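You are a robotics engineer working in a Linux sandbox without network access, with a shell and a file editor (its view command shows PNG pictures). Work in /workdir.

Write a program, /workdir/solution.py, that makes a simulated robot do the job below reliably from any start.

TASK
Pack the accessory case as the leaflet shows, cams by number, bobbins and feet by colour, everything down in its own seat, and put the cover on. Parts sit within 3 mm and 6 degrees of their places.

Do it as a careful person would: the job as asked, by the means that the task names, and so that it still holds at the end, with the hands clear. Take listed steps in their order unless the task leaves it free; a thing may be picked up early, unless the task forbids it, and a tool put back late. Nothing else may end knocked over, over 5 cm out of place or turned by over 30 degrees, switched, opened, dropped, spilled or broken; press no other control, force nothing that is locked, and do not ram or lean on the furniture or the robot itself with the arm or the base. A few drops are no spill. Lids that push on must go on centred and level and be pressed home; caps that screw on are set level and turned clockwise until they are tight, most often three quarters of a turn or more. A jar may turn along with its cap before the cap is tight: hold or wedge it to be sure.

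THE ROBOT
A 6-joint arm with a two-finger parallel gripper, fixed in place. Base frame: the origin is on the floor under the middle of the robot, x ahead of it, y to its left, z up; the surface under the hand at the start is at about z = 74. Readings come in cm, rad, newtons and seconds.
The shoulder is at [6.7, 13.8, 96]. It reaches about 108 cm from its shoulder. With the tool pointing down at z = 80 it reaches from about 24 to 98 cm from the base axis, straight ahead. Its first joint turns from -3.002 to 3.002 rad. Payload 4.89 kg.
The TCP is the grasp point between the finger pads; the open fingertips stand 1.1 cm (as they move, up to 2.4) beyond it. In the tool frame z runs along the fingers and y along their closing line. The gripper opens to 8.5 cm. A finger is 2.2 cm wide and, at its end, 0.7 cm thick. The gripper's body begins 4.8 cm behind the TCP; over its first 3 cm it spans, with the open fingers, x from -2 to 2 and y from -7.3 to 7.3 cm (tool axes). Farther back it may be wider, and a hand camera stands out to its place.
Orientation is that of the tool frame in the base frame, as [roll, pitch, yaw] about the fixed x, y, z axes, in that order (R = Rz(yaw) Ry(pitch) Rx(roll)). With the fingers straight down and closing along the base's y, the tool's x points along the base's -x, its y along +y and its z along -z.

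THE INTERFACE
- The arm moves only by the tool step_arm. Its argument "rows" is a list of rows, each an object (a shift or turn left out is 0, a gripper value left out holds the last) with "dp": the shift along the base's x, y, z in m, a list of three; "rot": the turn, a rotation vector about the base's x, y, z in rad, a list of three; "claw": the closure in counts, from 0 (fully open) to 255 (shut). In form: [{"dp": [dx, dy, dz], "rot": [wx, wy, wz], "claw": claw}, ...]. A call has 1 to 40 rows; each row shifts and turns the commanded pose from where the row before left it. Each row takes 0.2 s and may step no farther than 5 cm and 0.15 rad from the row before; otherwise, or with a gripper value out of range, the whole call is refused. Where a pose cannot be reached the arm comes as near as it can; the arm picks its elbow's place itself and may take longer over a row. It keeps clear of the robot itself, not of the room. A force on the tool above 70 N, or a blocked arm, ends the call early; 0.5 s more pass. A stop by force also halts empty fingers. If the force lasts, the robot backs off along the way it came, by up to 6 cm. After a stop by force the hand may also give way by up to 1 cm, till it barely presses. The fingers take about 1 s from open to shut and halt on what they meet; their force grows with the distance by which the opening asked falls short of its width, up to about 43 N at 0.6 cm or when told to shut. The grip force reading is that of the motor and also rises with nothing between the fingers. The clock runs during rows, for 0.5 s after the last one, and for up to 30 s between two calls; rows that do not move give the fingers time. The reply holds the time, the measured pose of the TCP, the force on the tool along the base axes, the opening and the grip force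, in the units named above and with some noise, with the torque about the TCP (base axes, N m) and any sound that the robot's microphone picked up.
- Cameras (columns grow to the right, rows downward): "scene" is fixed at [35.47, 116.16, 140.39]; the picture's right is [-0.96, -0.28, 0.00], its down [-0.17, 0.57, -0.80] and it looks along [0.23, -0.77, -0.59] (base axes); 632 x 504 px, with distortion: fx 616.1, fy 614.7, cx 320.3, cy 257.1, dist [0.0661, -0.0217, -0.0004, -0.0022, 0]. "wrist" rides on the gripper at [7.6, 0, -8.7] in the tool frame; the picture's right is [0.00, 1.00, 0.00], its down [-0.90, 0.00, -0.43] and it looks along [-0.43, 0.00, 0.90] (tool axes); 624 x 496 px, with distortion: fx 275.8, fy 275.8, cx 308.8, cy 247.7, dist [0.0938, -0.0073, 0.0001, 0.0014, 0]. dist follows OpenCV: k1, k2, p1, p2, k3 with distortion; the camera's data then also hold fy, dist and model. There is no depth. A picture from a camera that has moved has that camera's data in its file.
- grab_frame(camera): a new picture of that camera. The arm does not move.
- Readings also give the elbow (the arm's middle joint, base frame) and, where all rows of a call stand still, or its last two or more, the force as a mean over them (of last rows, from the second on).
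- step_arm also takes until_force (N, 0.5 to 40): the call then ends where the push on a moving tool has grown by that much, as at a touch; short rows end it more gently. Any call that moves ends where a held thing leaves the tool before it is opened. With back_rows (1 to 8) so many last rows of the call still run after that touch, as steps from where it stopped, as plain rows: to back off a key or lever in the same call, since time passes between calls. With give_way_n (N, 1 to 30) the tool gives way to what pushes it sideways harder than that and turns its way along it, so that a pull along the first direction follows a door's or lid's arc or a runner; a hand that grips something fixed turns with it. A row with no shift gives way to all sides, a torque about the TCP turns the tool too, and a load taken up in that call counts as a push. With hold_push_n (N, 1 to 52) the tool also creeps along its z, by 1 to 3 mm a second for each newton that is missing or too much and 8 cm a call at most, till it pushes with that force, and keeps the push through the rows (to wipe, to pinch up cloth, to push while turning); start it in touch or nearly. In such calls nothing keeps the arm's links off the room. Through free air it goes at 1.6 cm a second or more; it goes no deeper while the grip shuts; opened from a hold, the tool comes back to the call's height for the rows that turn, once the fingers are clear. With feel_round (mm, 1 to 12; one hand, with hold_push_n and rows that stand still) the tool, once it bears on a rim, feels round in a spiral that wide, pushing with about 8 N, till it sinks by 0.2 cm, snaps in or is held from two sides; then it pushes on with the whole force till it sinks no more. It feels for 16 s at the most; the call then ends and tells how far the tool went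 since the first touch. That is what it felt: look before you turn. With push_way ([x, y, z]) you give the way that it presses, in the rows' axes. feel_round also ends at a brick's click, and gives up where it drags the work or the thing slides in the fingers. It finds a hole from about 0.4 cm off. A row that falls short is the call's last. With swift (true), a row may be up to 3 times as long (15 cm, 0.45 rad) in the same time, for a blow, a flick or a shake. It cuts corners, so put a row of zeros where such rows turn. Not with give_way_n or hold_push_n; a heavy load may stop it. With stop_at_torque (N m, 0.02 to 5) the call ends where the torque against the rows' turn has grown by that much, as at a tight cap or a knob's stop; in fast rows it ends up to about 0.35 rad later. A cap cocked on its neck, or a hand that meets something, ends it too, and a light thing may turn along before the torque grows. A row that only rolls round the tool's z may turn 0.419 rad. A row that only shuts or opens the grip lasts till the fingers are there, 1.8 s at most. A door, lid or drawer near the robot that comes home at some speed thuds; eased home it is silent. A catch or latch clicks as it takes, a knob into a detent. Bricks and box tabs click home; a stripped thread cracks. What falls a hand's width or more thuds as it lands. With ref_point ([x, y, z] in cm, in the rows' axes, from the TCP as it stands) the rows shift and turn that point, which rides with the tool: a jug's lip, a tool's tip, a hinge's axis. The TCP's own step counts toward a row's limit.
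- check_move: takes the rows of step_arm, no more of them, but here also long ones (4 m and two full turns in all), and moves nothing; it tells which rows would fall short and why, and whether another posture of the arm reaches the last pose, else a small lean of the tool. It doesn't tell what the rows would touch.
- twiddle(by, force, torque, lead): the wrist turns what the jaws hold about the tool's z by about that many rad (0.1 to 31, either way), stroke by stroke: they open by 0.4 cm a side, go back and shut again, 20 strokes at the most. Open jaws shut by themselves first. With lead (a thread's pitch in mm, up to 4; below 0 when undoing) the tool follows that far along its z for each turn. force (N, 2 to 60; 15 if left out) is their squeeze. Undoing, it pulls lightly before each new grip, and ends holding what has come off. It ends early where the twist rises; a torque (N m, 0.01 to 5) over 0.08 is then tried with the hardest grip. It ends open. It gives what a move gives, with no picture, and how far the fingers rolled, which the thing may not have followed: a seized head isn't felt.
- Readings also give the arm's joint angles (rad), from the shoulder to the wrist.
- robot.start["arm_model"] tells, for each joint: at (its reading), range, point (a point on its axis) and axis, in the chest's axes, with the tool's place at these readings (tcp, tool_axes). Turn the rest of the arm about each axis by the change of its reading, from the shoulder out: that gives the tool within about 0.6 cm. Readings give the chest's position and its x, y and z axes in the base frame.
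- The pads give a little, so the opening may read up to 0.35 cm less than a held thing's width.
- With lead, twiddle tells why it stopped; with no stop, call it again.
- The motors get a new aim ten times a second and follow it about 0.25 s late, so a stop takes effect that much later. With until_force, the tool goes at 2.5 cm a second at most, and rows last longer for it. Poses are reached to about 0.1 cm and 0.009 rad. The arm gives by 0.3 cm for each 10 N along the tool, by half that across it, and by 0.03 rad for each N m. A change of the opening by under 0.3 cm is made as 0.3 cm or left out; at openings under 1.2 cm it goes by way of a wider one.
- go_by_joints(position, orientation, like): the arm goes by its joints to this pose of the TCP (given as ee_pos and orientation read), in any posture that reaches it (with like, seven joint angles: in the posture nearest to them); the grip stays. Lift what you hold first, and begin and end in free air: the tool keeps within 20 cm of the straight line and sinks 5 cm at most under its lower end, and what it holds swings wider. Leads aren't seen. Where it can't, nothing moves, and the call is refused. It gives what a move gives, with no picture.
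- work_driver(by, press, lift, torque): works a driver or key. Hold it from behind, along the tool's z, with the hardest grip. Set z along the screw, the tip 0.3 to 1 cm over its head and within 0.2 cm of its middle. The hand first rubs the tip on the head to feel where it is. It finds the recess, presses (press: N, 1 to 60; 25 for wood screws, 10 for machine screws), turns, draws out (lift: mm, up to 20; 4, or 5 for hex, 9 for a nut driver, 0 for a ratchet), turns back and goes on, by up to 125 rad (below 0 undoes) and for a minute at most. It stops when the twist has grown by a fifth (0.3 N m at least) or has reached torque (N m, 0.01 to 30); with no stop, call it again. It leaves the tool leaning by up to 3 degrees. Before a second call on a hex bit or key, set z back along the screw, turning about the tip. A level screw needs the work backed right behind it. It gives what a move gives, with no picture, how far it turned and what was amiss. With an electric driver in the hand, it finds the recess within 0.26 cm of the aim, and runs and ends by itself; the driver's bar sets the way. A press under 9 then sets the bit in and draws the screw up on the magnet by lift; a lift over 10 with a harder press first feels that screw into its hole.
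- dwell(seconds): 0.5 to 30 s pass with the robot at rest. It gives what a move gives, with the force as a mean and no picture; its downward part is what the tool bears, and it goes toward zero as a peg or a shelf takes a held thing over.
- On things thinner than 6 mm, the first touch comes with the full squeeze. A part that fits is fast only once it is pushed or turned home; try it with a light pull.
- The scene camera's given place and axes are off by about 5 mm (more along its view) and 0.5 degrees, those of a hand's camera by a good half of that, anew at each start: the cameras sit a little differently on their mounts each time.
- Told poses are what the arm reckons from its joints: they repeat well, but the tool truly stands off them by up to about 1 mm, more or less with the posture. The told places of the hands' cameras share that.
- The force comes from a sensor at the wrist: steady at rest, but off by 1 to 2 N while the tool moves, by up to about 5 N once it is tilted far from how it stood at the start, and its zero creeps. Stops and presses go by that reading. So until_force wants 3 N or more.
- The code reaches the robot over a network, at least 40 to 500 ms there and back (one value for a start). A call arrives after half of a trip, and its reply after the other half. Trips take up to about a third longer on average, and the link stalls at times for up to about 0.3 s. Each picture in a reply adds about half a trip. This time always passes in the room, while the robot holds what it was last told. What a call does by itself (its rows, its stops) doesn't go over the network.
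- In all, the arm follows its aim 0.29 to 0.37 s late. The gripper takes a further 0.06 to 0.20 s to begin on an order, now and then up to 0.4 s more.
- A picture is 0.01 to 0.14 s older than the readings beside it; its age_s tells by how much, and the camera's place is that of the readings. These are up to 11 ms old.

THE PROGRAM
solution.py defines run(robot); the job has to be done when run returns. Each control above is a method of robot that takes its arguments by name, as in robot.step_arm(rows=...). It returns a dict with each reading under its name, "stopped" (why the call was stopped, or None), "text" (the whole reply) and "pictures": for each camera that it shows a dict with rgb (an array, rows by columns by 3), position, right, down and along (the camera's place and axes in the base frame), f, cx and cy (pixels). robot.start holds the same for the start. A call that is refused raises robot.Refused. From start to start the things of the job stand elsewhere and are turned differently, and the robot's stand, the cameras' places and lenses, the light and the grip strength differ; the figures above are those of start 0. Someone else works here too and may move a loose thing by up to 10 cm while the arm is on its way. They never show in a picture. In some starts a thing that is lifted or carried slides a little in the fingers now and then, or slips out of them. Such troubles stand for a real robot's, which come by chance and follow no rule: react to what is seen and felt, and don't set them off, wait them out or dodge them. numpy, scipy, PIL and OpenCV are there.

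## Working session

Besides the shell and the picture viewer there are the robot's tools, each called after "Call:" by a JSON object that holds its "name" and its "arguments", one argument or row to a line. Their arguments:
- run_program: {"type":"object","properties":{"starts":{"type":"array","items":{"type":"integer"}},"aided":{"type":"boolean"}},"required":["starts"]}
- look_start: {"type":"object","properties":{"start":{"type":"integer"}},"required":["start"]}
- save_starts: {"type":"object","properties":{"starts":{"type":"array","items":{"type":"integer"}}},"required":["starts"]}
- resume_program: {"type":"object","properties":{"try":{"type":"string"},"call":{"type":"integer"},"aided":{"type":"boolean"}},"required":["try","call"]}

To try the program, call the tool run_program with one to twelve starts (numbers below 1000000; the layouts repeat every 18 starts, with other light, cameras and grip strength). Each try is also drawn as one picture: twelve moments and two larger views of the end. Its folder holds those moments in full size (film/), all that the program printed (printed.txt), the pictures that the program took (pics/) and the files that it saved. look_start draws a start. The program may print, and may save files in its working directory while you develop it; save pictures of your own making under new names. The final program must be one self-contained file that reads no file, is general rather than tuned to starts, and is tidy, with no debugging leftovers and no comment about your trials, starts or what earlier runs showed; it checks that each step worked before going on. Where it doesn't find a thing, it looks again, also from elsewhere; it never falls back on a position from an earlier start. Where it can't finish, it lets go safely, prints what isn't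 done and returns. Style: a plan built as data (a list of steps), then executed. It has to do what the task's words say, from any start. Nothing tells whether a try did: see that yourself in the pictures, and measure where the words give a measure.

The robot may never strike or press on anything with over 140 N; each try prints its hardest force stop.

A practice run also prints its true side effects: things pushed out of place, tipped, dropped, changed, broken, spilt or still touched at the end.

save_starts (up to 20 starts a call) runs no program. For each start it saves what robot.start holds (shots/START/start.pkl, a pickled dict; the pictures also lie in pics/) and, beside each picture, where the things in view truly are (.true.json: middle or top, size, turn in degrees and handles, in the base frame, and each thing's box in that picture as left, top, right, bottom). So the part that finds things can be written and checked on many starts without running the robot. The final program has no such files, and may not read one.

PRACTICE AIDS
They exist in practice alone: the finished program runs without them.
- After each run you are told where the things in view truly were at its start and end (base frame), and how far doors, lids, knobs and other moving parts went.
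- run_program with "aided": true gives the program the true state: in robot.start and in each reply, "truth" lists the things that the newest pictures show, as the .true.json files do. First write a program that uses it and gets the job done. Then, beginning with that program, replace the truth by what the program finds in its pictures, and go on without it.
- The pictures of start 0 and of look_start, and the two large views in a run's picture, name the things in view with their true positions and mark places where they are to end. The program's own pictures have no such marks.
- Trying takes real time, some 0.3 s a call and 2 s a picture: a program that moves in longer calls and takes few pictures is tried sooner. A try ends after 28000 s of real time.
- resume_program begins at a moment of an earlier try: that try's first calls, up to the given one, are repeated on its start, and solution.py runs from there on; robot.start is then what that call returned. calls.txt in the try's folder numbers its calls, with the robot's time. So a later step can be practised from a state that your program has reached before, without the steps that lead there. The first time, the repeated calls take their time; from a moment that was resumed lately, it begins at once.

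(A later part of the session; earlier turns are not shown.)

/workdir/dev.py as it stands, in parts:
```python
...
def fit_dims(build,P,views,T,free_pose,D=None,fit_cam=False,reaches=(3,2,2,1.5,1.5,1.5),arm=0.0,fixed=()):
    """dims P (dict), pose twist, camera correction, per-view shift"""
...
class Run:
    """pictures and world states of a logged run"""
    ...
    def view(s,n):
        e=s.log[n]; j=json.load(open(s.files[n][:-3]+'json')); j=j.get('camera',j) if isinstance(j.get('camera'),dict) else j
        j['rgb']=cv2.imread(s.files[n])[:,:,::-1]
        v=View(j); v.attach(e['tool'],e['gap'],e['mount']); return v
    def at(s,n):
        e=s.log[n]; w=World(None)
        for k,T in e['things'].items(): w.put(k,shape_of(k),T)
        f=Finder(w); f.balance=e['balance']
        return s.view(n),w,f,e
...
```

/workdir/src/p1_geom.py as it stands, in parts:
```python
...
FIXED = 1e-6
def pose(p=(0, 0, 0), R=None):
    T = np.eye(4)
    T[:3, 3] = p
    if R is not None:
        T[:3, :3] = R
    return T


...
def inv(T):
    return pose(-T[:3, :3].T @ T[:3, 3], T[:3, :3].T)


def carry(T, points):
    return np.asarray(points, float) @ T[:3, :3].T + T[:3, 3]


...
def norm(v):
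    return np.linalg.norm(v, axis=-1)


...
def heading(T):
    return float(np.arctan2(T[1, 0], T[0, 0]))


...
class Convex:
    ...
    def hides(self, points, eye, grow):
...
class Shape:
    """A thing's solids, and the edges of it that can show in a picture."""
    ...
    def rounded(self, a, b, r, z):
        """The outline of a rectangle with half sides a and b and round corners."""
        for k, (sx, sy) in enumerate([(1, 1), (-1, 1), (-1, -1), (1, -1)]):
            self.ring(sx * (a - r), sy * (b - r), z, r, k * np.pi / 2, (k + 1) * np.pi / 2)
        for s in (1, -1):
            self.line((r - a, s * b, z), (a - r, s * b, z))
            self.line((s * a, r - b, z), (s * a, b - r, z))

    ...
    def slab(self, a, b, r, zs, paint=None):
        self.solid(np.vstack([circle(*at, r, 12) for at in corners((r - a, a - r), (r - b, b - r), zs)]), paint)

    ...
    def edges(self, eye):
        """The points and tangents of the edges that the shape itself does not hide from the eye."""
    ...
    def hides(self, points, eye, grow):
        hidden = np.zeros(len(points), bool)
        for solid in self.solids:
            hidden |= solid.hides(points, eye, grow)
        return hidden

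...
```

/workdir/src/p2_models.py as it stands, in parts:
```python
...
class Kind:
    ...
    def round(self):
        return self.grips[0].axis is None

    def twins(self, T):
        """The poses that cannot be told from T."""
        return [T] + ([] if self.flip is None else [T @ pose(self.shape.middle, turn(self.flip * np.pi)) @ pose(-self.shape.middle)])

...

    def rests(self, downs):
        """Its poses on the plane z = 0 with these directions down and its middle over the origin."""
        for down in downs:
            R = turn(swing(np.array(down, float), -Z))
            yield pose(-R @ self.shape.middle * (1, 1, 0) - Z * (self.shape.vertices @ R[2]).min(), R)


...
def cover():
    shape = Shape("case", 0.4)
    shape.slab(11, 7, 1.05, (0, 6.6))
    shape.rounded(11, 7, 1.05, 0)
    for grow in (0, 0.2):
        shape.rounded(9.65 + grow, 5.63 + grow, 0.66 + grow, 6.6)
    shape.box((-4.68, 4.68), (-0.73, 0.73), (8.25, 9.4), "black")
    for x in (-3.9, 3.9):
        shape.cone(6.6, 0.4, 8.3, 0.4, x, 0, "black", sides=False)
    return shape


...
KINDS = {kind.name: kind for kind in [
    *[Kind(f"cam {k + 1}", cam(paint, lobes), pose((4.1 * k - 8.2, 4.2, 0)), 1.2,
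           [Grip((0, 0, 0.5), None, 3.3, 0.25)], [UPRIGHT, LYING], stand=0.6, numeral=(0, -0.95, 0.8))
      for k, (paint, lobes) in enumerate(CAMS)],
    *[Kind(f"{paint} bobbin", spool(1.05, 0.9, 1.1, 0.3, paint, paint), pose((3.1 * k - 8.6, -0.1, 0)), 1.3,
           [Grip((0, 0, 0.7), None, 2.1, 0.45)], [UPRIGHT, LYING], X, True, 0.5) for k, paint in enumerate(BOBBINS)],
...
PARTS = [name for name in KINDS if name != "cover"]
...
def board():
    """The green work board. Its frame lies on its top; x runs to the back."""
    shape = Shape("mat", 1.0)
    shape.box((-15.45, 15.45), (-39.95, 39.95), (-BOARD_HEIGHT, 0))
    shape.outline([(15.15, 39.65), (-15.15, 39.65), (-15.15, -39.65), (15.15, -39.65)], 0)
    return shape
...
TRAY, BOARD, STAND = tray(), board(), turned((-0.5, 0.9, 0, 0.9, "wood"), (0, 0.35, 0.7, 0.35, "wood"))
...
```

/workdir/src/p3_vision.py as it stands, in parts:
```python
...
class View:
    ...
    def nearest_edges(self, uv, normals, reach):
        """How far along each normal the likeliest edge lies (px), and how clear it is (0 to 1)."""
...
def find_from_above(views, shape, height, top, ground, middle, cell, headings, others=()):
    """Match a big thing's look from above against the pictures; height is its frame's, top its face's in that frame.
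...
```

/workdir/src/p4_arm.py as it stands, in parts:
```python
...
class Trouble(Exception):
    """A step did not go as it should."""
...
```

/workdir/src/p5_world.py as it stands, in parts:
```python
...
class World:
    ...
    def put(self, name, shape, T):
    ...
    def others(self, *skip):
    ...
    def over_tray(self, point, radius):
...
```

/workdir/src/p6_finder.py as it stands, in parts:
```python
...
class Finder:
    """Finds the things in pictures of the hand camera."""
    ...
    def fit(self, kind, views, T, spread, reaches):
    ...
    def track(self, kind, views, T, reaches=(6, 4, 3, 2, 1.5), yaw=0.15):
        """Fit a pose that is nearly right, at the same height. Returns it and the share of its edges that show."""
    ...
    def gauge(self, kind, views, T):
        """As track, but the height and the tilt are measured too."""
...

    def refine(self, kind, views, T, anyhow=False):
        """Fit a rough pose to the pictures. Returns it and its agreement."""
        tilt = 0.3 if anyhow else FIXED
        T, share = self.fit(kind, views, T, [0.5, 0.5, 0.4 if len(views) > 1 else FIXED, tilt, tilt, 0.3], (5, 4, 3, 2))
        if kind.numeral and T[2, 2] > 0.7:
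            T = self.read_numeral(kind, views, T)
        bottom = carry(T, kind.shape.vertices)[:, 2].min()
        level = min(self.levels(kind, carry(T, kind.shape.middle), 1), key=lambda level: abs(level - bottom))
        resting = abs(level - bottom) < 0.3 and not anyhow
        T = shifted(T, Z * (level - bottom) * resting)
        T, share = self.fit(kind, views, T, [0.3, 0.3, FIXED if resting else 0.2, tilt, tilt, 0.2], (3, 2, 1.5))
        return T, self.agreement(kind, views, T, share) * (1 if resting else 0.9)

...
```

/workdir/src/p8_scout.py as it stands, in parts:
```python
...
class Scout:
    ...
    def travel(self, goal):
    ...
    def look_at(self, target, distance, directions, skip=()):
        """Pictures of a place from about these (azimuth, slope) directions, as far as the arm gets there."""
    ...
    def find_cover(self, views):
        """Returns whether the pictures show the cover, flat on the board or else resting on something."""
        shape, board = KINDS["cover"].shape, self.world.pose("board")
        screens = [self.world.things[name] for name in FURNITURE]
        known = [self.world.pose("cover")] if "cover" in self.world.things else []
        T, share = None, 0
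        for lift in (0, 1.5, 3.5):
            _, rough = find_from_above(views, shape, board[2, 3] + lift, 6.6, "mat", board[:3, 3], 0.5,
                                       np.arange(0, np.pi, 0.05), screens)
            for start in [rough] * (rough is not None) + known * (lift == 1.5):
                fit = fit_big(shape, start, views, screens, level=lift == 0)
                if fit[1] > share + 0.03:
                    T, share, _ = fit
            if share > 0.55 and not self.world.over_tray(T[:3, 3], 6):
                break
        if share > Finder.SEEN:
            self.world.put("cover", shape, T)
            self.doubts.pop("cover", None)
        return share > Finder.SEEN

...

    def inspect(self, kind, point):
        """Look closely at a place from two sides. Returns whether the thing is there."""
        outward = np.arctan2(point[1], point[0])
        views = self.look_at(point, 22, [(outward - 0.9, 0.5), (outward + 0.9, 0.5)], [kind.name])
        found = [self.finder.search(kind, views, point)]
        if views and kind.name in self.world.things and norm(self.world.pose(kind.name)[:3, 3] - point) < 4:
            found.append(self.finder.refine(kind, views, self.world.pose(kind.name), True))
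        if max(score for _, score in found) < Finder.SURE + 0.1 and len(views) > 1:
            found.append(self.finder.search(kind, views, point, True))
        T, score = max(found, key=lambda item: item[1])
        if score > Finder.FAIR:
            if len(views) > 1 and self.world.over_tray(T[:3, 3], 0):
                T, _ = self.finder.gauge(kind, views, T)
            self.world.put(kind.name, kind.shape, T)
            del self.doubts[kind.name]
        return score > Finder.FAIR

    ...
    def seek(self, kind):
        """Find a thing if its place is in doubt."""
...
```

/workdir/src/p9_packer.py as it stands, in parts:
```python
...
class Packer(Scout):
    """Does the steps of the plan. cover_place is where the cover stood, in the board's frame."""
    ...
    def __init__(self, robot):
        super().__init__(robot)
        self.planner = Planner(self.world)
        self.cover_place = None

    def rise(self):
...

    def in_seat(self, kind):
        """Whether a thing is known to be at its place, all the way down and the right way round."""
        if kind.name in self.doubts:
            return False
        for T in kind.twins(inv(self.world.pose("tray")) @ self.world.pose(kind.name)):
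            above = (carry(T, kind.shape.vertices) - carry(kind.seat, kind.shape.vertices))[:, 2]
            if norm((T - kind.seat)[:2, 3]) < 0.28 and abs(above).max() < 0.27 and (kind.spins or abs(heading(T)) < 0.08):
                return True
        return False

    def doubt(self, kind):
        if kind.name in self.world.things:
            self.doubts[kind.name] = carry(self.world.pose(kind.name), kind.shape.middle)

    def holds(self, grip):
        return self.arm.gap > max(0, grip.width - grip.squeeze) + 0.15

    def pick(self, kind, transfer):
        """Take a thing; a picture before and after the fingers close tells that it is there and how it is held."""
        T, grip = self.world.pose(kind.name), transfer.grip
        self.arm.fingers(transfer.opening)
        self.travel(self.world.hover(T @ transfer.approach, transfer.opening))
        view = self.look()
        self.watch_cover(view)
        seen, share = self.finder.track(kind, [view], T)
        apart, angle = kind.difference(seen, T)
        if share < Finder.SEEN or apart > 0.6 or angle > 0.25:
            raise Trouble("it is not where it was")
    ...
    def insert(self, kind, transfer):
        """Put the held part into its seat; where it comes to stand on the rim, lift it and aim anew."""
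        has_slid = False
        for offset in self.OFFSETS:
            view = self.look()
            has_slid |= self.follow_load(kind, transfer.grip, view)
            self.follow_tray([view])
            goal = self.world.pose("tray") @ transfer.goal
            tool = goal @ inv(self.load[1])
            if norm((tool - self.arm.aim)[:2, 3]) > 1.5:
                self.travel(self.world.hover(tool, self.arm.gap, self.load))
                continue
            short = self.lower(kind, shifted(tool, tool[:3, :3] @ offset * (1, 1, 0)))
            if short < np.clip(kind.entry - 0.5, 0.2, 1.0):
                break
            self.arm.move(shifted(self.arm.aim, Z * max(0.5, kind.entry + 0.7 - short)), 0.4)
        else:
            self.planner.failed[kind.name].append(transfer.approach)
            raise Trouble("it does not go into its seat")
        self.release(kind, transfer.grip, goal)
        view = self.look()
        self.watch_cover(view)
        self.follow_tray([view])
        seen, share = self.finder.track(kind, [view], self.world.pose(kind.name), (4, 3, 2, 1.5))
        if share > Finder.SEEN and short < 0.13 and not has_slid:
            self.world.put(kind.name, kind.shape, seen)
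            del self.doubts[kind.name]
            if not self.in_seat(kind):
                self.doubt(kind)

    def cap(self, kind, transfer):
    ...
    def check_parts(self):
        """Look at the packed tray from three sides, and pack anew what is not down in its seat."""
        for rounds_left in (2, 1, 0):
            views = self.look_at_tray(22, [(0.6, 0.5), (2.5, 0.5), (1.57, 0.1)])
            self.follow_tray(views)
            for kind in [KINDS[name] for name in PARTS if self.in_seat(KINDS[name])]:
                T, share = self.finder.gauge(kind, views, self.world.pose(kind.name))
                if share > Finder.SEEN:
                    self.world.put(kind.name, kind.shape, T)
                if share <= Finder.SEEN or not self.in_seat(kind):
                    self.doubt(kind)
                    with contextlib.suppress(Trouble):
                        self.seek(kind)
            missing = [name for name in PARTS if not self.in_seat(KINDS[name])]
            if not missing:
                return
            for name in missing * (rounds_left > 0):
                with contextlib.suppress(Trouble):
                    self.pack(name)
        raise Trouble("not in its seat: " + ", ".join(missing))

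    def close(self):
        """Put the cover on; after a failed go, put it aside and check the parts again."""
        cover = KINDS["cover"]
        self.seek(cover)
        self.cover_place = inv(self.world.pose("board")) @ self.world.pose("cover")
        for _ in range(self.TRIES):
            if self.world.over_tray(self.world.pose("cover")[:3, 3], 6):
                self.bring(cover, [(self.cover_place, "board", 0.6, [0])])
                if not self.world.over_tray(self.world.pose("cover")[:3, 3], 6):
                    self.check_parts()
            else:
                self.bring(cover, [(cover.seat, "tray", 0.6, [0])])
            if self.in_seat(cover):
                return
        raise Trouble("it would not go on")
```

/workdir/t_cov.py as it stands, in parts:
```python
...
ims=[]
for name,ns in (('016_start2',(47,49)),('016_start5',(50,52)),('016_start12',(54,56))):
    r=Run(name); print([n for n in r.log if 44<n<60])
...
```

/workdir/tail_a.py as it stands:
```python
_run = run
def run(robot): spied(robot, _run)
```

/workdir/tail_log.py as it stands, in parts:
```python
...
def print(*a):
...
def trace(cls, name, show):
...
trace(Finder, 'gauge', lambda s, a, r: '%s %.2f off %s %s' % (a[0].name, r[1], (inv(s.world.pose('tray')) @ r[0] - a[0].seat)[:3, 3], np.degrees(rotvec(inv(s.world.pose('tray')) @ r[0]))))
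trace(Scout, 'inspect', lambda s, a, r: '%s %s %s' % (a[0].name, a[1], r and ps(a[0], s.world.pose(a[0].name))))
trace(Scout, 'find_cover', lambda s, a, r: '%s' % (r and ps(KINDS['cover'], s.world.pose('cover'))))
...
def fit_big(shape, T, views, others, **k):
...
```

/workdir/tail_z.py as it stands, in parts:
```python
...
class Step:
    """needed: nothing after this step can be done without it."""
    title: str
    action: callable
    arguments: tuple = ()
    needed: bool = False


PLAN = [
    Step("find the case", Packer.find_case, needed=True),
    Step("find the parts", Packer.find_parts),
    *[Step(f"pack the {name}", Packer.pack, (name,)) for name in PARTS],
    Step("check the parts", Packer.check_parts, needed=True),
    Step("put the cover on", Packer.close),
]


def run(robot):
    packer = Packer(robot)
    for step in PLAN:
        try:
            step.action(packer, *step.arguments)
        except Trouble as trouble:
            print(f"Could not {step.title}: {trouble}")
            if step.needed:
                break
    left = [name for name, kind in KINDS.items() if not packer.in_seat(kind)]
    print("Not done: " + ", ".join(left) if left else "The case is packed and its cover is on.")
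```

View /workdir/pics/blk.png

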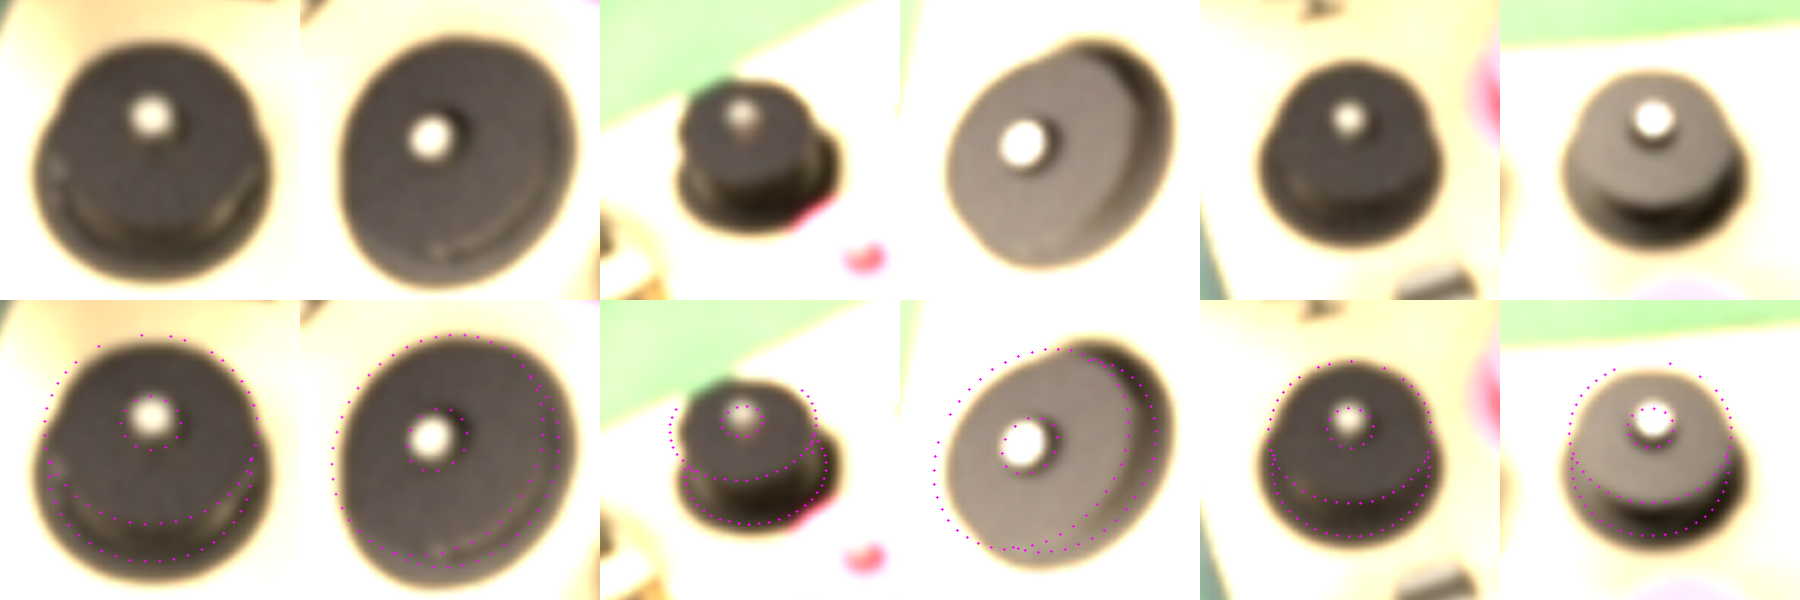

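```bash
cd /workdir && cat > t_blk.py <<'E'
from dev import *
def hidden_share(f,w,k,views,T):
    cl=[]
    for v in views:
        p,uv,n=v.edges(TRAY,w.pose('tray'),w.others(k.name,'board','tray'))
        P=carry(w.pose('tray'),p)
        h=k.shape.hides(carry(inv(T),P),carry(inv(T),v.camera[:3,3]),-0.12)
        if h.any():
            m,c=v.nearest_edges(uv[h],n[h],1.5); cl.append(c*np.exp(-(m/1.3)**2))
    return (np.concatenate(cl).mean(),len(np.concatenate(cl))) if cl else (0,0)
r=Run('016_start2'); print(list(r.log)[:24])
out={}
for tag,ns in (('empty',(72,74,76)),('full',(411,413,415)),('full2',(499,501,503))):
    v,w,f,e=r.at(ns[-1]); vs=[r.view(n) for n in ns]
    for name in PARTS:
        k=KINDS[name]; T=w.pose('tray')@k.seat
        s0=f.fit(k,vs,T,[.1,.1,FIXED,FIXED,FIXED,.03],(2,1.5))[1]
        G,s1=f.gauge(k,vs,T)
        out.setdefault(name,[]).append('%s %.2f g %.2f hid %.2f/%d'%(tag,s0,s1,*hidden_share(f,w,k,vs,T)))
for k,v in out.items(): print('%-14s'%k,' | '.join(v))
E
python t_blk.py
```

```text
[2, 4, 6, 8, 10, 12, 14, 16, 18, 20, 22, 25, 29, 32, 34, 47, 49, 52, 56, 68, 70, 72, 74, 76]
cam 1          empty 0.10 g 0.12 hid 0.44/25 | full 0.79 g 0.81 hid 0.29/25 | full2 0.79 g 0.81 hid 0.29/25
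cam 2          empty 0.10 g 0.12 hid 0.50/22 | full 0.73 g 0.77 hid 0.47/22 | full2 0.74 g 0.78 hid 0.44/22
cam 3          empty 0.13 g 0.15 hid 0.52/20 | full 0.73 g 0.73 hid 0.39/20 | full2 0.72 g 0.73 hid 0.35/20
cam 4          empty 0.16 g 0.16 hid 0.54/22 | full 0.72 g 0.72 hid 0.32/22 | full2 0.69 g 0.70 hid 0.27/22
cam 5          empty 0.13 g 0.14 hid 0.51/25 | full 0.73 g 0.73 hid 0.26/25 | full2 0.72 g 0.73 hid 0.26/25
black bobbin   empty 0.29 g 0.42 hid 0.62/25 | full 0.49 g 0.57 hid 0.25/25 | full2 0.50 g 0.58 hid 0.24/25
pink bobbin    empty 0.18 g 0.25 hid 0.46/22 | full 0.76 g 0.75 hid 0.24/22 | full2 0.72 g 0.72 hid 0.17/22
teal bobbin    empty 0.26 g 0.38 hid 0.48/20 | full 0.63 g 0.62 hid 0.19/20 | full2 0.63 g 0.64 hid 0.21/20
orange bobbin  empty 0.17 g 0.31 hid 0.34/18 | full 0.65 g 0.64 hid 0.21/18 | full2 0.65 g 0.65 hid 0.21/18
grey foot      empty 0.32 g 0.40 hid 0.61/9 | full 0.66 g 0.65 hid 0.32/6 | full2 0.65 g 0.65 hid 0.31/8
brass foot     empty 0.34 g 0.37 hid 0.88/10 | full 0.66 g 0.69 hid 0.28/10 | full2 0.65 g 0.69 hid 0.27/10
white foot     empty 0.32 g 0.42 hid 0.85/6 | full 0.70 g 0.70 hid 0.19/6 | full2 0.70 g 0.70 hid 0.26/6
brush          empty 0.34 g 0.46 hid 0.75/10 | full 0.62 g 0.67 hid 0.12/11 | full2 0.59 g 0.70 hid 0.09/11
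reel           empty 0.11 g 0.11 hid 0.42/94 | full 0.66 g 0.73 hid 0.14/94 | full2 0.68 g 0.74 hid 0.15/94
needle tube    empty 0.26 g 0.32 hid 0.41/57 | full 0.63 g 0.63 hid 0.13/59 | full2 0.64 g 0.64 hid 0.15/58
oiler          empty 0.27 g 0.28 hid 0.45/65 | full 0.70 g 0.71 hid 0.11/64 | full2 0.71 g 0.72 hid 0.14/64
```

```bash
cd /workdir && cat >> t_blk.py <<'E'
print()
# single views after release, and the view before (seat still empty, part in hand)
for name in PARTS:
    k=KINDS[name]; row=[]
    for tag,ns in (('empty',(72,74,76)),('e1',(72,)),('e2',(74,)),('e3',(76,)),('full',(411,413,415)),('f1',(411,)),('f2',(413,)),('f3',(415,))):
        v,w,f,e=r.at(ns[-1]); vs=[r.view(n) for n in ns]; T=w.pose('tray')@k.seat
        G,s=f.track(k,vs,T,(3,2,1.5)); row.append('%s %.2f/%.2f'%(tag,s,hidden_share(f,w,k,vs,G)[0]))
    print('%-14s'%name,' '.join(row))
r=Run('016_start2'); v,w,f,e=r.at(47); T=w.pose('cover'); vs=[r.view(47),r.view(49)]
r5=Run('016_start5'); 
def build(P):
    s=Shape("case",0.4)
    s.slab(10.7,6.7,1.05,(0,6.4))
    s.rounded(P['A'],P['B'],P['R'],P['h2'])
    for g in (0,.2): s.rounded(P['a']+g,P['b']+g,.66+g,6.6)
    return s
print(fit_dims(build,dict(A=10.95,B=6.95,R=1.0,h2=6.5,a=9.65,b=5.63),vs,T,[1,1,0,0,0,1],reaches=(3,2,2,1.5,1.5))[0])
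v,w,f,e=r5.at(50); print(fit_dims(build,dict(A=10.95,B=6.95,R=1.0,h2=6.5,a=9.65,b=5.63),[r5.view(50),r5.view(52)],w.pose('cover'),[1,1,0,0,0,1],reaches=(3,2,2,1.5,1.5))[0])
E
python t_blk.py | tail -21
```

```text
cam 1          empty 0.10/0.44 e1 0.11/0.56 e2 0.19/0.33 e3 0.11/0.43 full 0.79/0.29 f1 0.82/0.41 f2 0.78/0.12 f3 0.83/0.34
cam 2          empty 0.12/0.50 e1 0.13/0.57 e2 0.11/0.40 e3 0.15/0.54 full 0.73/0.47 f1 0.77/0.36 f2 0.75/0.48 f3 0.74/0.67
cam 3          empty 0.15/0.52 e1 0.14/0.44 e2 0.15/0.54 e3 0.20/0.63 full 0.73/0.39 f1 0.73/0.33 f2 0.76/0.38 f3 0.73/0.50
cam 4          empty 0.16/0.54 e1 0.18/0.39 e2 0.18/0.61 e3 0.17/0.66 full 0.72/0.32 f1 0.73/0.29 f2 0.76/0.36 f3 0.69/0.31
cam 5          empty 0.13/0.51 e1 0.19/0.47 e2 0.17/0.50 e3 0.12/0.55 full 0.73/0.26 f1 0.60/0.13 f2 0.79/0.37 f3 0.77/0.30
black bobbin   empty 0.35/0.61 e1 0.36/0.73 e2 0.37/0.63 e3 0.45/0.44 full 0.49/0.26 f1 0.51/0.20 f2 0.47/0.23 f3 0.55/0.37
pink bobbin    empty 0.21/0.46 e1 0.24/0.48 e2 0.24/0.46 e3 0.17/0.37 full 0.76/0.24 f1 0.81/0.34 f2 0.74/0.19 f3 0.72/0.16
teal bobbin    empty 0.30/0.46 e1 0.47/0.43 e2 0.42/0.36 e3 0.29/0.43 full 0.63/0.19 f1 0.74/0.20 f2 0.62/0.10 f3 0.55/0.47
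orange bobbin  empty 0.27/0.37 e1 0.37/0.32 e2 0.40/0.33 e3 0.34/0.28 full 0.65/0.19 f1 0.79/0.11 f2 0.75/0.17 f3 0.48/0.51
grey foot      empty 0.32/0.72 e1 0.40/0.00 e2 0.44/0.64 e3 0.34/0.95 full 0.66/0.33 f1 0.78/0.00 f2 0.57/0.45 f3 0.67/0.26
brass foot     empty 0.35/0.88 e1 0.47/0.92 e2 0.43/0.84 e3 0.40/0.96 full 0.66/0.27 f1 0.72/0.04 f2 0.66/0.33 f3 0.69/0.17
white foot     empty 0.33/0.85 e1 0.42/0.91 e2 0.43/0.63 e3 0.31/0.00 full 0.70/0.19 f1 0.74/0.09 f2 0.76/0.24 f3 0.64/0.00
brush          empty 0.34/0.74 e1 0.52/0.58 e2 0.38/0.00 e3 0.35/0.98 full 0.62/0.09 f1 0.74/0.14 f2 0.69/0.73 f3 0.66/0.05
reel           empty 0.11/0.43 e1 0.13/0.46 e2 0.10/0.34 e3 0.10/0.51 full 0.66/0.14 f1 0.66/0.13 f2 0.71/0.12 f3 0.71/0.24
needle tube    empty 0.29/0.44 e1 0.25/0.37 e2 0.35/0.58 e3 0.29/0.15 full 0.63/0.13 f1 0.59/0.12 f2 0.67/0.07 f3 0.72/0.35
oiler          empty 0.26/0.43 e1 0.22/0.56 e2 0.34/0.21 e3 0.31/0.50 full 0.70/0.11 f1 0.69/0.08 f2 0.70/0.10 f3 0.76/0.14
n 952 med 0.31 share 0.756
{'A': 11.022, 'B': 7.027, 'R': 1.086, 'h2': 6.469, 'a': 9.663, 'b': 5.647}
n 936 med 0.341 share 0.813
{'A': 11.001, 'B': 7.021, 'R': 1.091, 'h2': 6.531, 'a': 9.62, 'b': 5.636}
```

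```bash
cd /workdir && python - <<'E'
def sub(p,a,b):
    s=open(p).read(); assert s.count(a)==1,(p,a,s.count(a)); open(p,'w').write(s.replace(a,b))
sub('src/p2_models.py','''    shape.slab(11, 7, 1.05, (0, 6.6))
    shape.rounded(11, 7, 1.05, 0)
''','''    shape.slab(11, 7, 1.08, (0, 6.5))
    for z in (0, 6.5):
        shape.rounded(11, 7, 1.08, z)
''')
sub('src/p6_finder.py','''    def refine(self, kind, views, T, anyhow=False):''','''    def shows_through(self, kind, views, T):
        """The share of the tray's edges behind a thing at this pose that the pictures show all the same."""
        tray, marks = self.world.pose("tray"), []
        for view in views:
            points, uv, normals = view.edges(TRAY, tray, self.world.others(kind.name, "board", "tray"))
            behind = kind.shape.hides(carry(inv(T) @ tray, points), carry(inv(T), view.camera[:3, 3]), -0.12)
            miss, clear = view.nearest_edges(uv[behind], normals[behind], 1.5)
            marks += list(clear * np.exp(-(miss / 1.3) ** 2))
        return np.mean(marks) if marks else 0.4

    def verify(self, kind, views, T):
        """The pose of a part that should be at T on the tray, measured anew; None if the pictures do not show it."""
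        level, share = self.track(kind, views, T, (3, 2, 1.5))
        if len(views) > 1:
            tilted, better = self.gauge(kind, views, T)
            if better > share + 0.06:
                level, share = tilted, better - 0.06
        return level if share - 0.4 * self.shows_through(kind, views, level) > 0.25 else None

    def refine(self, kind, views, T, anyhow=False):''')
sub('src/p8_scout.py','''        known = [self.world.pose("cover")] if "cover" in self.world.things else []
        T, share = None, 0
        for lift in (0, 1.5, 3.5):
            _, rough = find_from_above(views, shape, board[2, 3] + lift, 6.6, "mat", board[:3, 3], 0.5,
                                       np.arange(0, np.pi, 0.05), screens)
            for start in [rough] * (rough is not None) + known * (lift == 1.5):
                fit = fit_big(shape, start, views, screens, level=lift == 0)
                if fit[1] > share + 0.03:
                    T, share, _ = fit
            if share > 0.55 and not self.world.over_tray(T[:3, 3], 6):
                break
''','''        T, share = None, 0
        if views and "cover" in self.world.things and self.world.over_tray(self.world.pose("cover")[:3, 3], 6):
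            T, share = self.finder.gauge(KINDS["cover"], views, self.world.pose("cover"))
        for lift in (0, 1.5, 3.5):
            _, rough = find_from_above(views, shape, board[2, 3] + lift, 6.6, "mat", board[:3, 3], 0.5,
                                       np.arange(0, np.pi, 0.05), screens)
            fit = (None, 0, 0) if rough is None else fit_big(shape, rough, views, screens, level=lift == 0)
            if fit[1] > share + 0.03:
                T, share, _ = fit
            if share > 0.55 and not self.world.over_tray(T[:3, 3], 6):
                break
''')
sub('src/p8_scout.py','''    def inspect(self, kind, point):
        """Look closely at a place from two sides. Returns whether the thing is there."""
        outward = np.arctan2(point[1], point[0])
        views = self.look_at(point, 22, [(outward - 0.9, 0.5), (outward + 0.9, 0.5)], [kind.name])
''','''    def in_seat(self, kind):
        """Whether a thing is known to be at its place, all the way down and the right way round."""
        return kind.name not in self.doubts and kind.sits(inv(self.world.pose("tray")) @ self.world.pose(kind.name))

    def doubt(self, kind):
        if kind.name in self.world.things:
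            self.doubts[kind.name] = carry(self.world.pose(kind.name), kind.shape.middle)

    def confirm(self, kind, views):
        """Whether the pictures show a part, which should be in its seat, down in it. If not, it is doubted."""
        tray = self.world.pose("tray")
        if not views or kind.name not in self.world.things or not kind.sits(inv(tray) @ self.world.pose(kind.name)):
            return False
        T = self.finder.verify(kind, views, self.world.pose(kind.name))
        if T is None or not kind.sits(inv(tray) @ T):
            self.doubt(kind)
            return False
        self.doubts.pop(kind.name, None)
        return True

    def inspect(self, kind, point):
        """Look closely at a place from two sides. Returns whether the thing is there."""
        outward = np.arctan2(point[1], point[0])
        views = self.look_at(point, 22, [(outward - 0.9, 0.5), (outward + 0.9, 0.5)], [kind.name])
        if self.confirm(kind, views):
            return True
''')
sub('src/p2_models.py','''    def rests(self, downs):''','''    def sits(self, T):
        """Whether a pose in the tray's frame is the seat's: all the way down and the right way round."""
        for twin in self.twins(T):
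            above = (carry(twin, self.shape.vertices) - carry(self.seat, self.shape.vertices))[:, 2]
            aside = norm((carry(twin, self.shape.middle) - carry(self.seat, self.shape.middle))[:2])
            if aside < 0.28 and -0.6 < above.min() <= above.max() < 0.27 and (self.spins or abs(heading(twin)) < 0.08):
                return True
        return False

    def rests(self, downs):''')
s=open('src/p9_packer.py').read()
a=s.index('    def in_seat(self, kind):'); b=s.index('    def holds(self, grip):')
open('src/p9_packer.py','w').write(s[:a]+s[b:])
sub('src/p9_packer.py','''        seen, share = self.finder.track(kind, [view], self.world.pose(kind.name), (4, 3, 2, 1.5))
        if share > Finder.SEEN and short < 0.13 and not has_slid:
            self.world.put(kind.name, kind.shape, seen)
            del self.doubts[kind.name]
            if not self.in_seat(kind):
                self.doubt(kind)
''','''        if short < 0.13 and not has_slid:
            self.confirm(kind, [view])
''')
sub('src/p9_packer.py','''            for kind in [KINDS[name] for name in PARTS if self.in_seat(KINDS[name])]:
                T, share = self.finder.gauge(kind, views, self.world.pose(kind.name))
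                if share > Finder.SEEN:
                    self.world.put(kind.name, kind.shape, T)
                if share <= Finder.SEEN or not self.in_seat(kind):
                    self.doubt(kind)
                    with contextlib.suppress(Trouble):
                        self.seek(kind)
            missing = [name for name in PARTS if not self.in_seat(KINDS[name])]
            if not missing:
                return
''','''            missing = [name for name in PARTS if not self.confirm(KINDS[name], views)]
            if not missing:
                return
''')
sub('src/p9_packer.py','''        raise Trouble("it would not go on")''','''        raise Trouble("it would not go on")

    def withdraw(self):
        """Take the hand back up to where it began."""
        self.travel(self.home)''')
sub('src/p9_packer.py','''        self.cover_place = None
''','''        self.home, self.cover_place = self.arm.aim, None
''')
sub('tail_z.py','''    """needed: nothing after this step can be done without it."""
    title: str
    action: callable
    arguments: tuple = ()
    needed: bool = False
''','''    """needs: the title of an earlier step that must have worked."""
    title: str
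    action: callable
    arguments: tuple = ()
    needs: str = None
''')
s=open('tail_z.py').read()
a=s.index('PLAN = [')
open('tail_z.py','w').write(s[:a]+'''PLAN = [
    Step("find the case", Packer.find_case),
    Step("find the parts", Packer.find_parts, needs="find the case"),
    *[Step(f"pack the {name}", Packer.pack, (name,), needs="find the parts") for name in PARTS],
    Step("check the parts", Packer.check_parts, needs="find the parts"),
    Step("put the cover on", Packer.close, needs="check the parts"),
    Step("take the hand away", Packer.withdraw, needs="find the case"),
]


def run(robot):
    packer, done = Packer(robot), {None}
    for step in PLAN:
        try:
            if step.needs in done:
                step.action(packer, *step.arguments)
                done.add(step.title)
        except Trouble as trouble:
            print(f"Could not {step.title}: {trouble}")
    left = [name for name, kind in KINDS.items() if not packer.in_seat(kind)]
    print("Not done: " + ", ".join(left) if left else "The case is packed and its cover is on.")
''')
sub('tail_log.py',"trace(Scout, 'inspect',","trace(Scout, 'confirm', lambda s, a, r: (len(a[1]) == 1 or not r) and a[0].name in s.world.things and s.world.over_tray(s.world.pose(a[0].name)[:3, 3], 0) and '%s %s' % (a[0].name, r))\ntrace(Finder, 'shows_through', lambda s, a, r: '%.2f' % r)\ntrace(Scout, 'inspect',")
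E
./mk tail_log.py tail_z.py tail_a.py
```

```text
(no output)
```

Call:
{"name": "run_program", "arguments": {
  "starts": [1,4,6,7,8,17]
}}

```text
start 1: the program ran to its end; ended at 789 s after 374 calls; force stops 0; side effects: none; picture: runs/017_start1/film.png
truly, at the start (base frame, cm): stitch cam middle [81.0, -4.5, 76.2], turned -90.0 degrees; stitch cam middle [74.5, 2.5, 76.2], turned -90.0 degrees; stitch cam middle [74.5, -11.5, 76.2], turned -90.0 degrees; stitch cam middle [68.0, -4.5, 76.2], turned -90.0 degrees; stitch cam middle [81.0, 2.5, 76.2], turned -90.0 degrees; wound bobbin middle [68.0, -11.5, 76.2], turned -90.0 degrees; wound bobbin middle [68.0, 2.5, 76.2], turned -90.0 degrees; wound bobbin middle [81.0, -11.5, 76.2], turned -90.0 degrees; wound bobbin middle [74.5, -4.5, 76.2], turned -90.0 degrees; zigzag foot middle [61.8, 25.8, 74.6], turned 122.0 degrees; roller foot middle [66.4, 46.9, 76.4], turned 87.0 degrees; glide foot middle [61.6, 31.0, 75.2], turned -48.0 degrees; waxed thread reel middle [92.4, -0.4, 77.3], turned 41.0 degrees; oiler middle [86.3, -4.7, 77.8], turned 150.0 degrees; needle tube middle [95.4, -13.9, 77.7], turned -11.0 degrees; race brush middle [70.7, 44.2, 75.9], turned -93.0 degrees
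truly, at the end (base frame, cm): stitch cam middle [78.7, 27.3, 77.2], turned -90.0 degrees; stitch cam middle [78.7, 23.2, 77.2], turned -90.0 degrees; stitch cam middle [78.7, 19.1, 77.2], turned -90.0 degrees; stitch cam middle [78.7, 15.0, 77.2], turned -90.0 degrees; stitch cam middle [78.7, 10.9, 77.2], turned -90.0 degrees; wound bobbin middle [74.4, 27.7, 77.3], turned -120.0 degrees; wound bobbin middle [74.4, 24.6, 77.3], turned -15.0 degrees; wound bobbin middle [74.4, 21.5, 77.3], turned -90.0 degrees; wound bobbin middle [74.4, 18.3, 77.3], turned -89.0 degrees; zigzag foot middle [69.0, 36.2, 75.8], turned -153.0 degrees; roller foot middle [70.3, 24.3, 78.0], turned -90.0 degrees; glide foot middle [70.2, 21.0, 78.0], turned -90.0 degrees; waxed thread reel middle [74.4, 14.6, 78.9], turned 41.0 degrees; oiler middle [74.4, 10.5, 79.4], turned 91.0 degrees; needle tube middle [70.3, 17.7, 79.3], turned -10.0 degrees; race brush middle [70.1, 12.4, 77.5], turned -90.0 degrees
Could not pack the grey foot: no grip fits
Could not check the parts: not in its seat: grey foot
Not done: grey foot, cover
calls 374 pics 88 cpu 68

start 4: the program ran to its end; ended at 1594 s after 796 calls; force stops 0; side effects: none; picture: runs/017_start4/film.png
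truly, at the start (base frame, cm): stitch cam middle [71.0, 10.5, 76.2], turned -90.0 degrees; stitch cam middle [64.5, 17.5, 76.2], turned -90.0 degrees; stitch cam middle [64.5, 3.5, 76.2], turned -90.0 degrees; stitch cam middle [58.0, 10.5, 76.2], turned -90.0 degrees; stitch cam middle [71.0, 17.5, 76.2], turned -90.0 degrees; wound bobbin middle [58.0, 3.5, 76.2], turned -90.0 degrees; wound bobbin middle [58.0, 17.5, 76.2], turned -90.0 degrees; wound bobbin middle [71.0, 3.5, 76.2], turned -90.0 degrees; wound bobbin middle [64.5, 10.5, 76.2], turned -90.0 degrees; zigzag foot middle [61.5, 63.4, 76.4], turned 134.0 degrees; roller foot middle [54.7, 40.7, 76.4], turned 29.0 degrees; glide foot middle [51.9, 29.9, 75.2], turned 110.0 degrees; waxed thread reel middle [75.8, 39.1, 77.3], turned 40.0 degrees; oiler middle [88.4, 9.4, 75.2], turned -88.0 degrees; needle tube middle [69.0, -3.7, 77.7], turned 101.0 degrees; race brush middle [56.9, 68.3, 75.9], turned 171.0 degrees
truly, at the end (base frame, cm): stitch cam middle [68.6, 42.2, 77.2], turned -88.0 degrees; stitch cam middle [68.6, 38.1, 77.2], turned -89.0 degrees; stitch cam middle [68.6, 34.0, 77.2], turned -90.0 degrees; stitch cam middle [68.7, 30.0, 77.2], turned -90.0 degrees; stitch cam middle [68.7, 25.9, 77.2], turned -90.0 degrees; wound bobbin middle [64.3, 42.6, 77.3], turned -105.0 degrees; wound bobbin middle [76.7, 19.1, 76.3], turned -76.0 degrees; wound bobbin middle [64.4, 36.5, 77.3], turned -134.0 degrees; wound bobbin middle [64.3, 33.3, 77.3], turned -45.0 degrees; zigzag foot middle [60.2, 42.6, 78.0], turned -90.0 degrees; roller foot middle [60.2, 39.3, 78.0], turned -90.0 degrees; glide foot middle [60.2, 36.0, 78.0], turned -90.0 degrees; waxed thread reel middle [64.3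, 29.6, 78.9], turned 40.0 degrees; oiler middle [64.4, 25.6, 79.4], turned 114.0 degrees; needle tube middle [60.2, 32.7, 79.3], turned 101.0 degrees; race brush middle [60.0, 27.4, 77.5], turned -90.0 degrees
pink bobbin: stopped in row 5: the held thing left the tool; the commanded pose is now the measured one
Could not pack the pink bobbin: it would not go to its seat
Could not check the parts: not in its seat: pink bobbin
Not done: pink bobbin, cover
calls 796 pics 182 cpu 108

start 6: the program ran to its end; ended at 1023 s after 538 calls; force stops 0; side effects: none; picture: runs/017_start6/film.png
truly, at the start (base frame, cm): stitch cam middle [81.0, 10.5, 76.2], turned -90.0 degrees; stitch cam middle [74.5, 17.5, 76.2], turned -90.0 degrees; stitch cam middle [74.5, 3.5, 76.2], turned -90.0 degrees; stitch cam middle [68.0, 10.5, 76.2], turned -90.0 degrees; stitch cam middle [81.0, 17.5, 76.2], turned -90.0 degrees; wound bobbin middle [68.0, 3.5, 76.2], turned -90.0 degrees; wound bobbin middle [68.0, 17.5, 76.2], turned -90.0 degrees; wound bobbin middle [81.0, 3.5, 76.2], turned -90.0 degrees; wound bobbin middle [74.5, 10.5, 76.2], turned -90.0 degrees; zigzag foot middle [60.9, 48.7, 75.2], turned 81.0 degrees; roller foot middle [68.0, 61.8, 76.4], turned -49.0 degrees; glide foot middle [62.2, 39.6, 75.2], turned 146.0 degrees; waxed thread reel middle [92.3, 23.5, 77.3], turned -60.0 degrees; oiler middle [77.8, -3.4, 77.8], turned -99.0 degrees; needle tube middle [98.0, 9.5, 74.7], turned -91.0 degrees; race brush middle [67.6, 71.1, 75.9], turned 36.0 degrees
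truly, at the end (base frame, cm): stitch cam middle [78.7, 42.1, 77.2], turned -90.0 degrees; stitch cam middle [78.7, 38.0, 77.2], turned -90.0 degrees; stitch cam middle [78.7, 33.9, 77.2], turned -90.0 degrees; stitch cam middle [78.7, 29.8, 77.2], turned -90.0 degrees; stitch cam middle [78.7, 25.8, 77.2], turned -91.0 degrees; wound bobbin middle [74.4, 42.6, 77.3], turned -120.0 degrees; wound bobbin middle [74.4, 39.4, 77.3], turned -15.0 degrees; wound bobbin middle [74.4, 36.3, 77.3], turned -91.0 degrees; wound bobbin middle [74.4, 33.2, 77.3], turned -90.0 degrees; zigzag foot middle [70.2, 42.5, 78.0], turned -90.0 degrees; roller foot middle [70.2, 39.3, 78.0], turned -90.0 degrees; glide foot middle [70.3, 35.9, 78.0], turned -90.0 degrees; waxed thread reel middle [74.4, 29.6, 78.9], turned -60.0 degrees; oiler middle [74.4, 25.4, 79.4], turned -100.0 degrees; needle tube middle [98.0, 9.5, 74.7], turned -91.0 degrees; race brush middle [70.2, 27.4, 77.5], turned -90.0 degrees
needle tube: it is not to be found
brass foot: stopped in row 12: the held thing left the tool; the commanded pose is now the measured one
white foot: it does not go into its seat
Could not pack the needle tube: it is not to be found
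Could not check the parts: not in its seat: needle tube
Not done: needle tube, cover
calls 538 pics 156 cpu 123

start 7: the program ran to its end; ended at 1174 s after 547 calls; force stops 0; side effects: none; picture: runs/017_start7/film.png
truly, at the start (base frame, cm): stitch cam middle [76.0, 10.5, 76.2], turned -90.0 degrees; stitch cam middle [69.5, 17.5, 76.2], turned -90.0 degrees; stitch cam middle [69.5, 3.5, 76.2], turned -90.0 degrees; stitch cam middle [63.0, 10.5, 76.2], turned -90.0 degrees; stitch cam middle [76.0, 17.5, 76.2], turned -90.0 degrees; wound bobbin middle [63.0, 3.5, 76.2], turned -90.0 degrees; wound bobbin middle [63.0, 17.5, 76.2], turned -90.0 degrees; wound bobbin middle [76.0, 3.5, 76.2], turned -90.0 degrees; wound bobbin middle [69.5, 10.5, 76.2], turned -90.0 degrees; zigzag foot middle [56.3, 27.3, 75.5], turned 101.0 degrees; roller foot middle [63.3, 48.3, 76.4], turned -3.0 degrees; glide foot middle [56.6, 51.0, 75.2], turned 165.0 degrees; waxed thread reel middle [84.7, 30.1, 77.3], turned 58.0 degrees; oiler middle [85.7, 3.4, 77.8], turned -54.0 degrees; needle tube middle [79.4, 0.5, 77.7], turned 58.0 degrees; race brush middle [62.1, 68.0, 75.9], turned 72.0 degrees
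truly, at the end (base frame, cm): accessory case cover middle [69.5, 34.0, 80.8], turned -90.0 degrees; blue shorts middle [69.6, -19.5, 77.1], its own corners (two of the hem, then the upper outer ends) [[68.4, -25.2, 74.5], [68.8, -14.2, 74.5], [71.6, -15.5, 77.3], [73.7, -15.6, 74.5]], the middle of its top edge [67.6, -10.3, 77.8], 25% lying open; folded blue shorts middle [47.0, -37.2, 76.3], turned -90.0 degrees; grey mending basket middle [71.0, -19.4, 77.0], turned -90.0 degrees; folded blue shorts middle [45.6, -38.0, 74.7], turned -91.0 degrees
grey foot: it does not go into its seat
brush: it does not go into its seat
cover: it is not where it was
The case is packed and its cover is on.
calls 547 pics 115 cpu 69

start 8: the program ran to its end; ended at 1362 s after 642 calls; force stops 0; side effects: none; picture: runs/017_start8/film.png
truly, at the start (base frame, cm): stitch cam middle [66.0, 15.5, 76.2], turned -90.0 degrees; stitch cam middle [59.5, 22.5, 76.2], turned -90.0 degrees; stitch cam middle [59.5, 8.5, 76.2], turned -90.0 degrees; stitch cam middle [53.0, 15.5, 76.2], turned -90.0 degrees; stitch cam middle [66.0, 22.5, 76.2], turned -90.0 degrees; wound bobbin middle [53.0, 8.5, 76.2], turned -90.0 degrees; wound bobbin middle [53.0, 22.5, 76.2], turned -90.0 degrees; wound bobbin middle [66.0, 8.5, 76.2], turned -90.0 degrees; wound bobbin middle [59.5, 15.5, 76.2], turned -90.0 degrees; zigzag foot middle [43.1, 46.8, 75.2], turned -174.0 degrees; roller foot middle [44.5, 39.7, 75.2], turned 1.0 degrees; glide foot middle [51.0, 72.2, 76.4], turned -177.0 degrees; waxed thread reel middle [71.0, 32.4, 77.3], turned 41.0 degrees; oiler middle [79.3, 4.5, 77.8], turned 157.0 degrees; needle tube middle [59.3, 2.0, 77.7], turned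 -95.0 degrees; race brush middle [46.8, 55.6, 74.7], turned 74.0 degrees
truly, at the end (base frame, cm): stitch cam middle [63.6, 47.2, 77.2], turned -90.0 degrees; stitch cam middle [63.6, 43.1, 77.2], turned -91.0 degrees; stitch cam middle [63.6, 39.1, 77.2], turned -90.0 degrees; stitch cam middle [63.6, 35.0, 77.2], turned -90.0 degrees; stitch cam middle [63.6, 30.8, 77.2], turned -90.0 degrees; wound bobbin middle [59.3, 47.6, 77.3], turned -120.0 degrees; wound bobbin middle [59.3, 44.5, 77.3], turned -14.0 degrees; wound bobbin middle [59.3, 41.4, 77.3], turned -90.0 degrees; wound bobbin middle [59.3, 38.3, 77.3], turned -90.0 degrees; zigzag foot middle [55.1, 47.6, 78.0], turned -90.0 degrees; roller foot middle [55.2, 44.3, 78.0], turned -89.0 degrees; glide foot middle [55.2, 41.0, 78.0], turned -89.0 degrees; waxed thread reel middle [59.3, 34.6, 78.9], turned 42.0 degrees; oiler middle [59.4, 30.5, 79.4], turned 168.0 degrees; needle tube middle [55.2, 37.7, 79.3], turned -95.0 degrees; race brush middle [55.0, 32.4, 77.5], turned -90.0 degrees
cam 3: stopped in row 10: the held thing left the tool; the commanded pose is now the measured one
oiler: stopped in row 15: the held thing left the tool; the commanded pose is now the measured one
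cover: there is no free way
cover: there is no free way
cover: there is no free way
cover: there is no free way
cover: there is no free way
cover: there is no free way
cover: there is no free way
Could not put the cover on: it would not go on
Not done: cover
calls 642 pics 141 cpu 92

start 17: the program ran to its end; ended at 1069 s after 518 calls; force stops 0; side effects: none; picture: runs/017_start17/film.png
truly, at the start (base frame, cm): stitch cam middle [71.0, 0.5, 76.2], turned -90.0 degrees; stitch cam middle [64.5, 7.5, 76.2], turned -90.0 degrees; stitch cam middle [64.5, -6.5, 76.2], turned -90.0 degrees; stitch cam middle [58.0, 0.5, 76.2], turned -90.0 degrees; stitch cam middle [71.0, 7.5, 76.2], turned -90.0 degrees; wound bobbin middle [58.0, -6.5, 76.2], turned -90.0 degrees; wound bobbin middle [58.0, 7.5, 76.2], turned -90.0 degrees; wound bobbin middle [71.0, -6.5, 76.2], turned -90.0 degrees; wound bobbin middle [64.5, 0.5, 76.2], turned -90.0 degrees; zigzag foot middle [50.3, 39.3, 75.2], turned 83.0 degrees; roller foot middle [52.6, 21.5, 74.6], turned -13.0 degrees; glide foot middle [50.5, 25.6, 75.2], turned -119.0 degrees; waxed thread reel middle [81.2, 7.4, 77.3], turned -132.0 degrees; oiler middle [74.4, -12.3, 77.8], turned -100.0 degrees; needle tube middle [83.3, -17.0, 76.5], turned 29.0 degrees; race brush middle [59.9, 56.3, 75.9], turned 111.0 degrees
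truly, at the end (base frame, cm): accessory case cover middle [64.5, 24.1, 80.8], turned -90.0 degrees; accessory case base middle [64.5, 24.0, 77.7], turned -90.0 degrees; accessory case board middle [70.0, 24.0, 75.2], turned -90.0 degrees
brush: it does not go into its seat
The case is packed and its cover is on.
calls 518 pics 123 cpu 105
```

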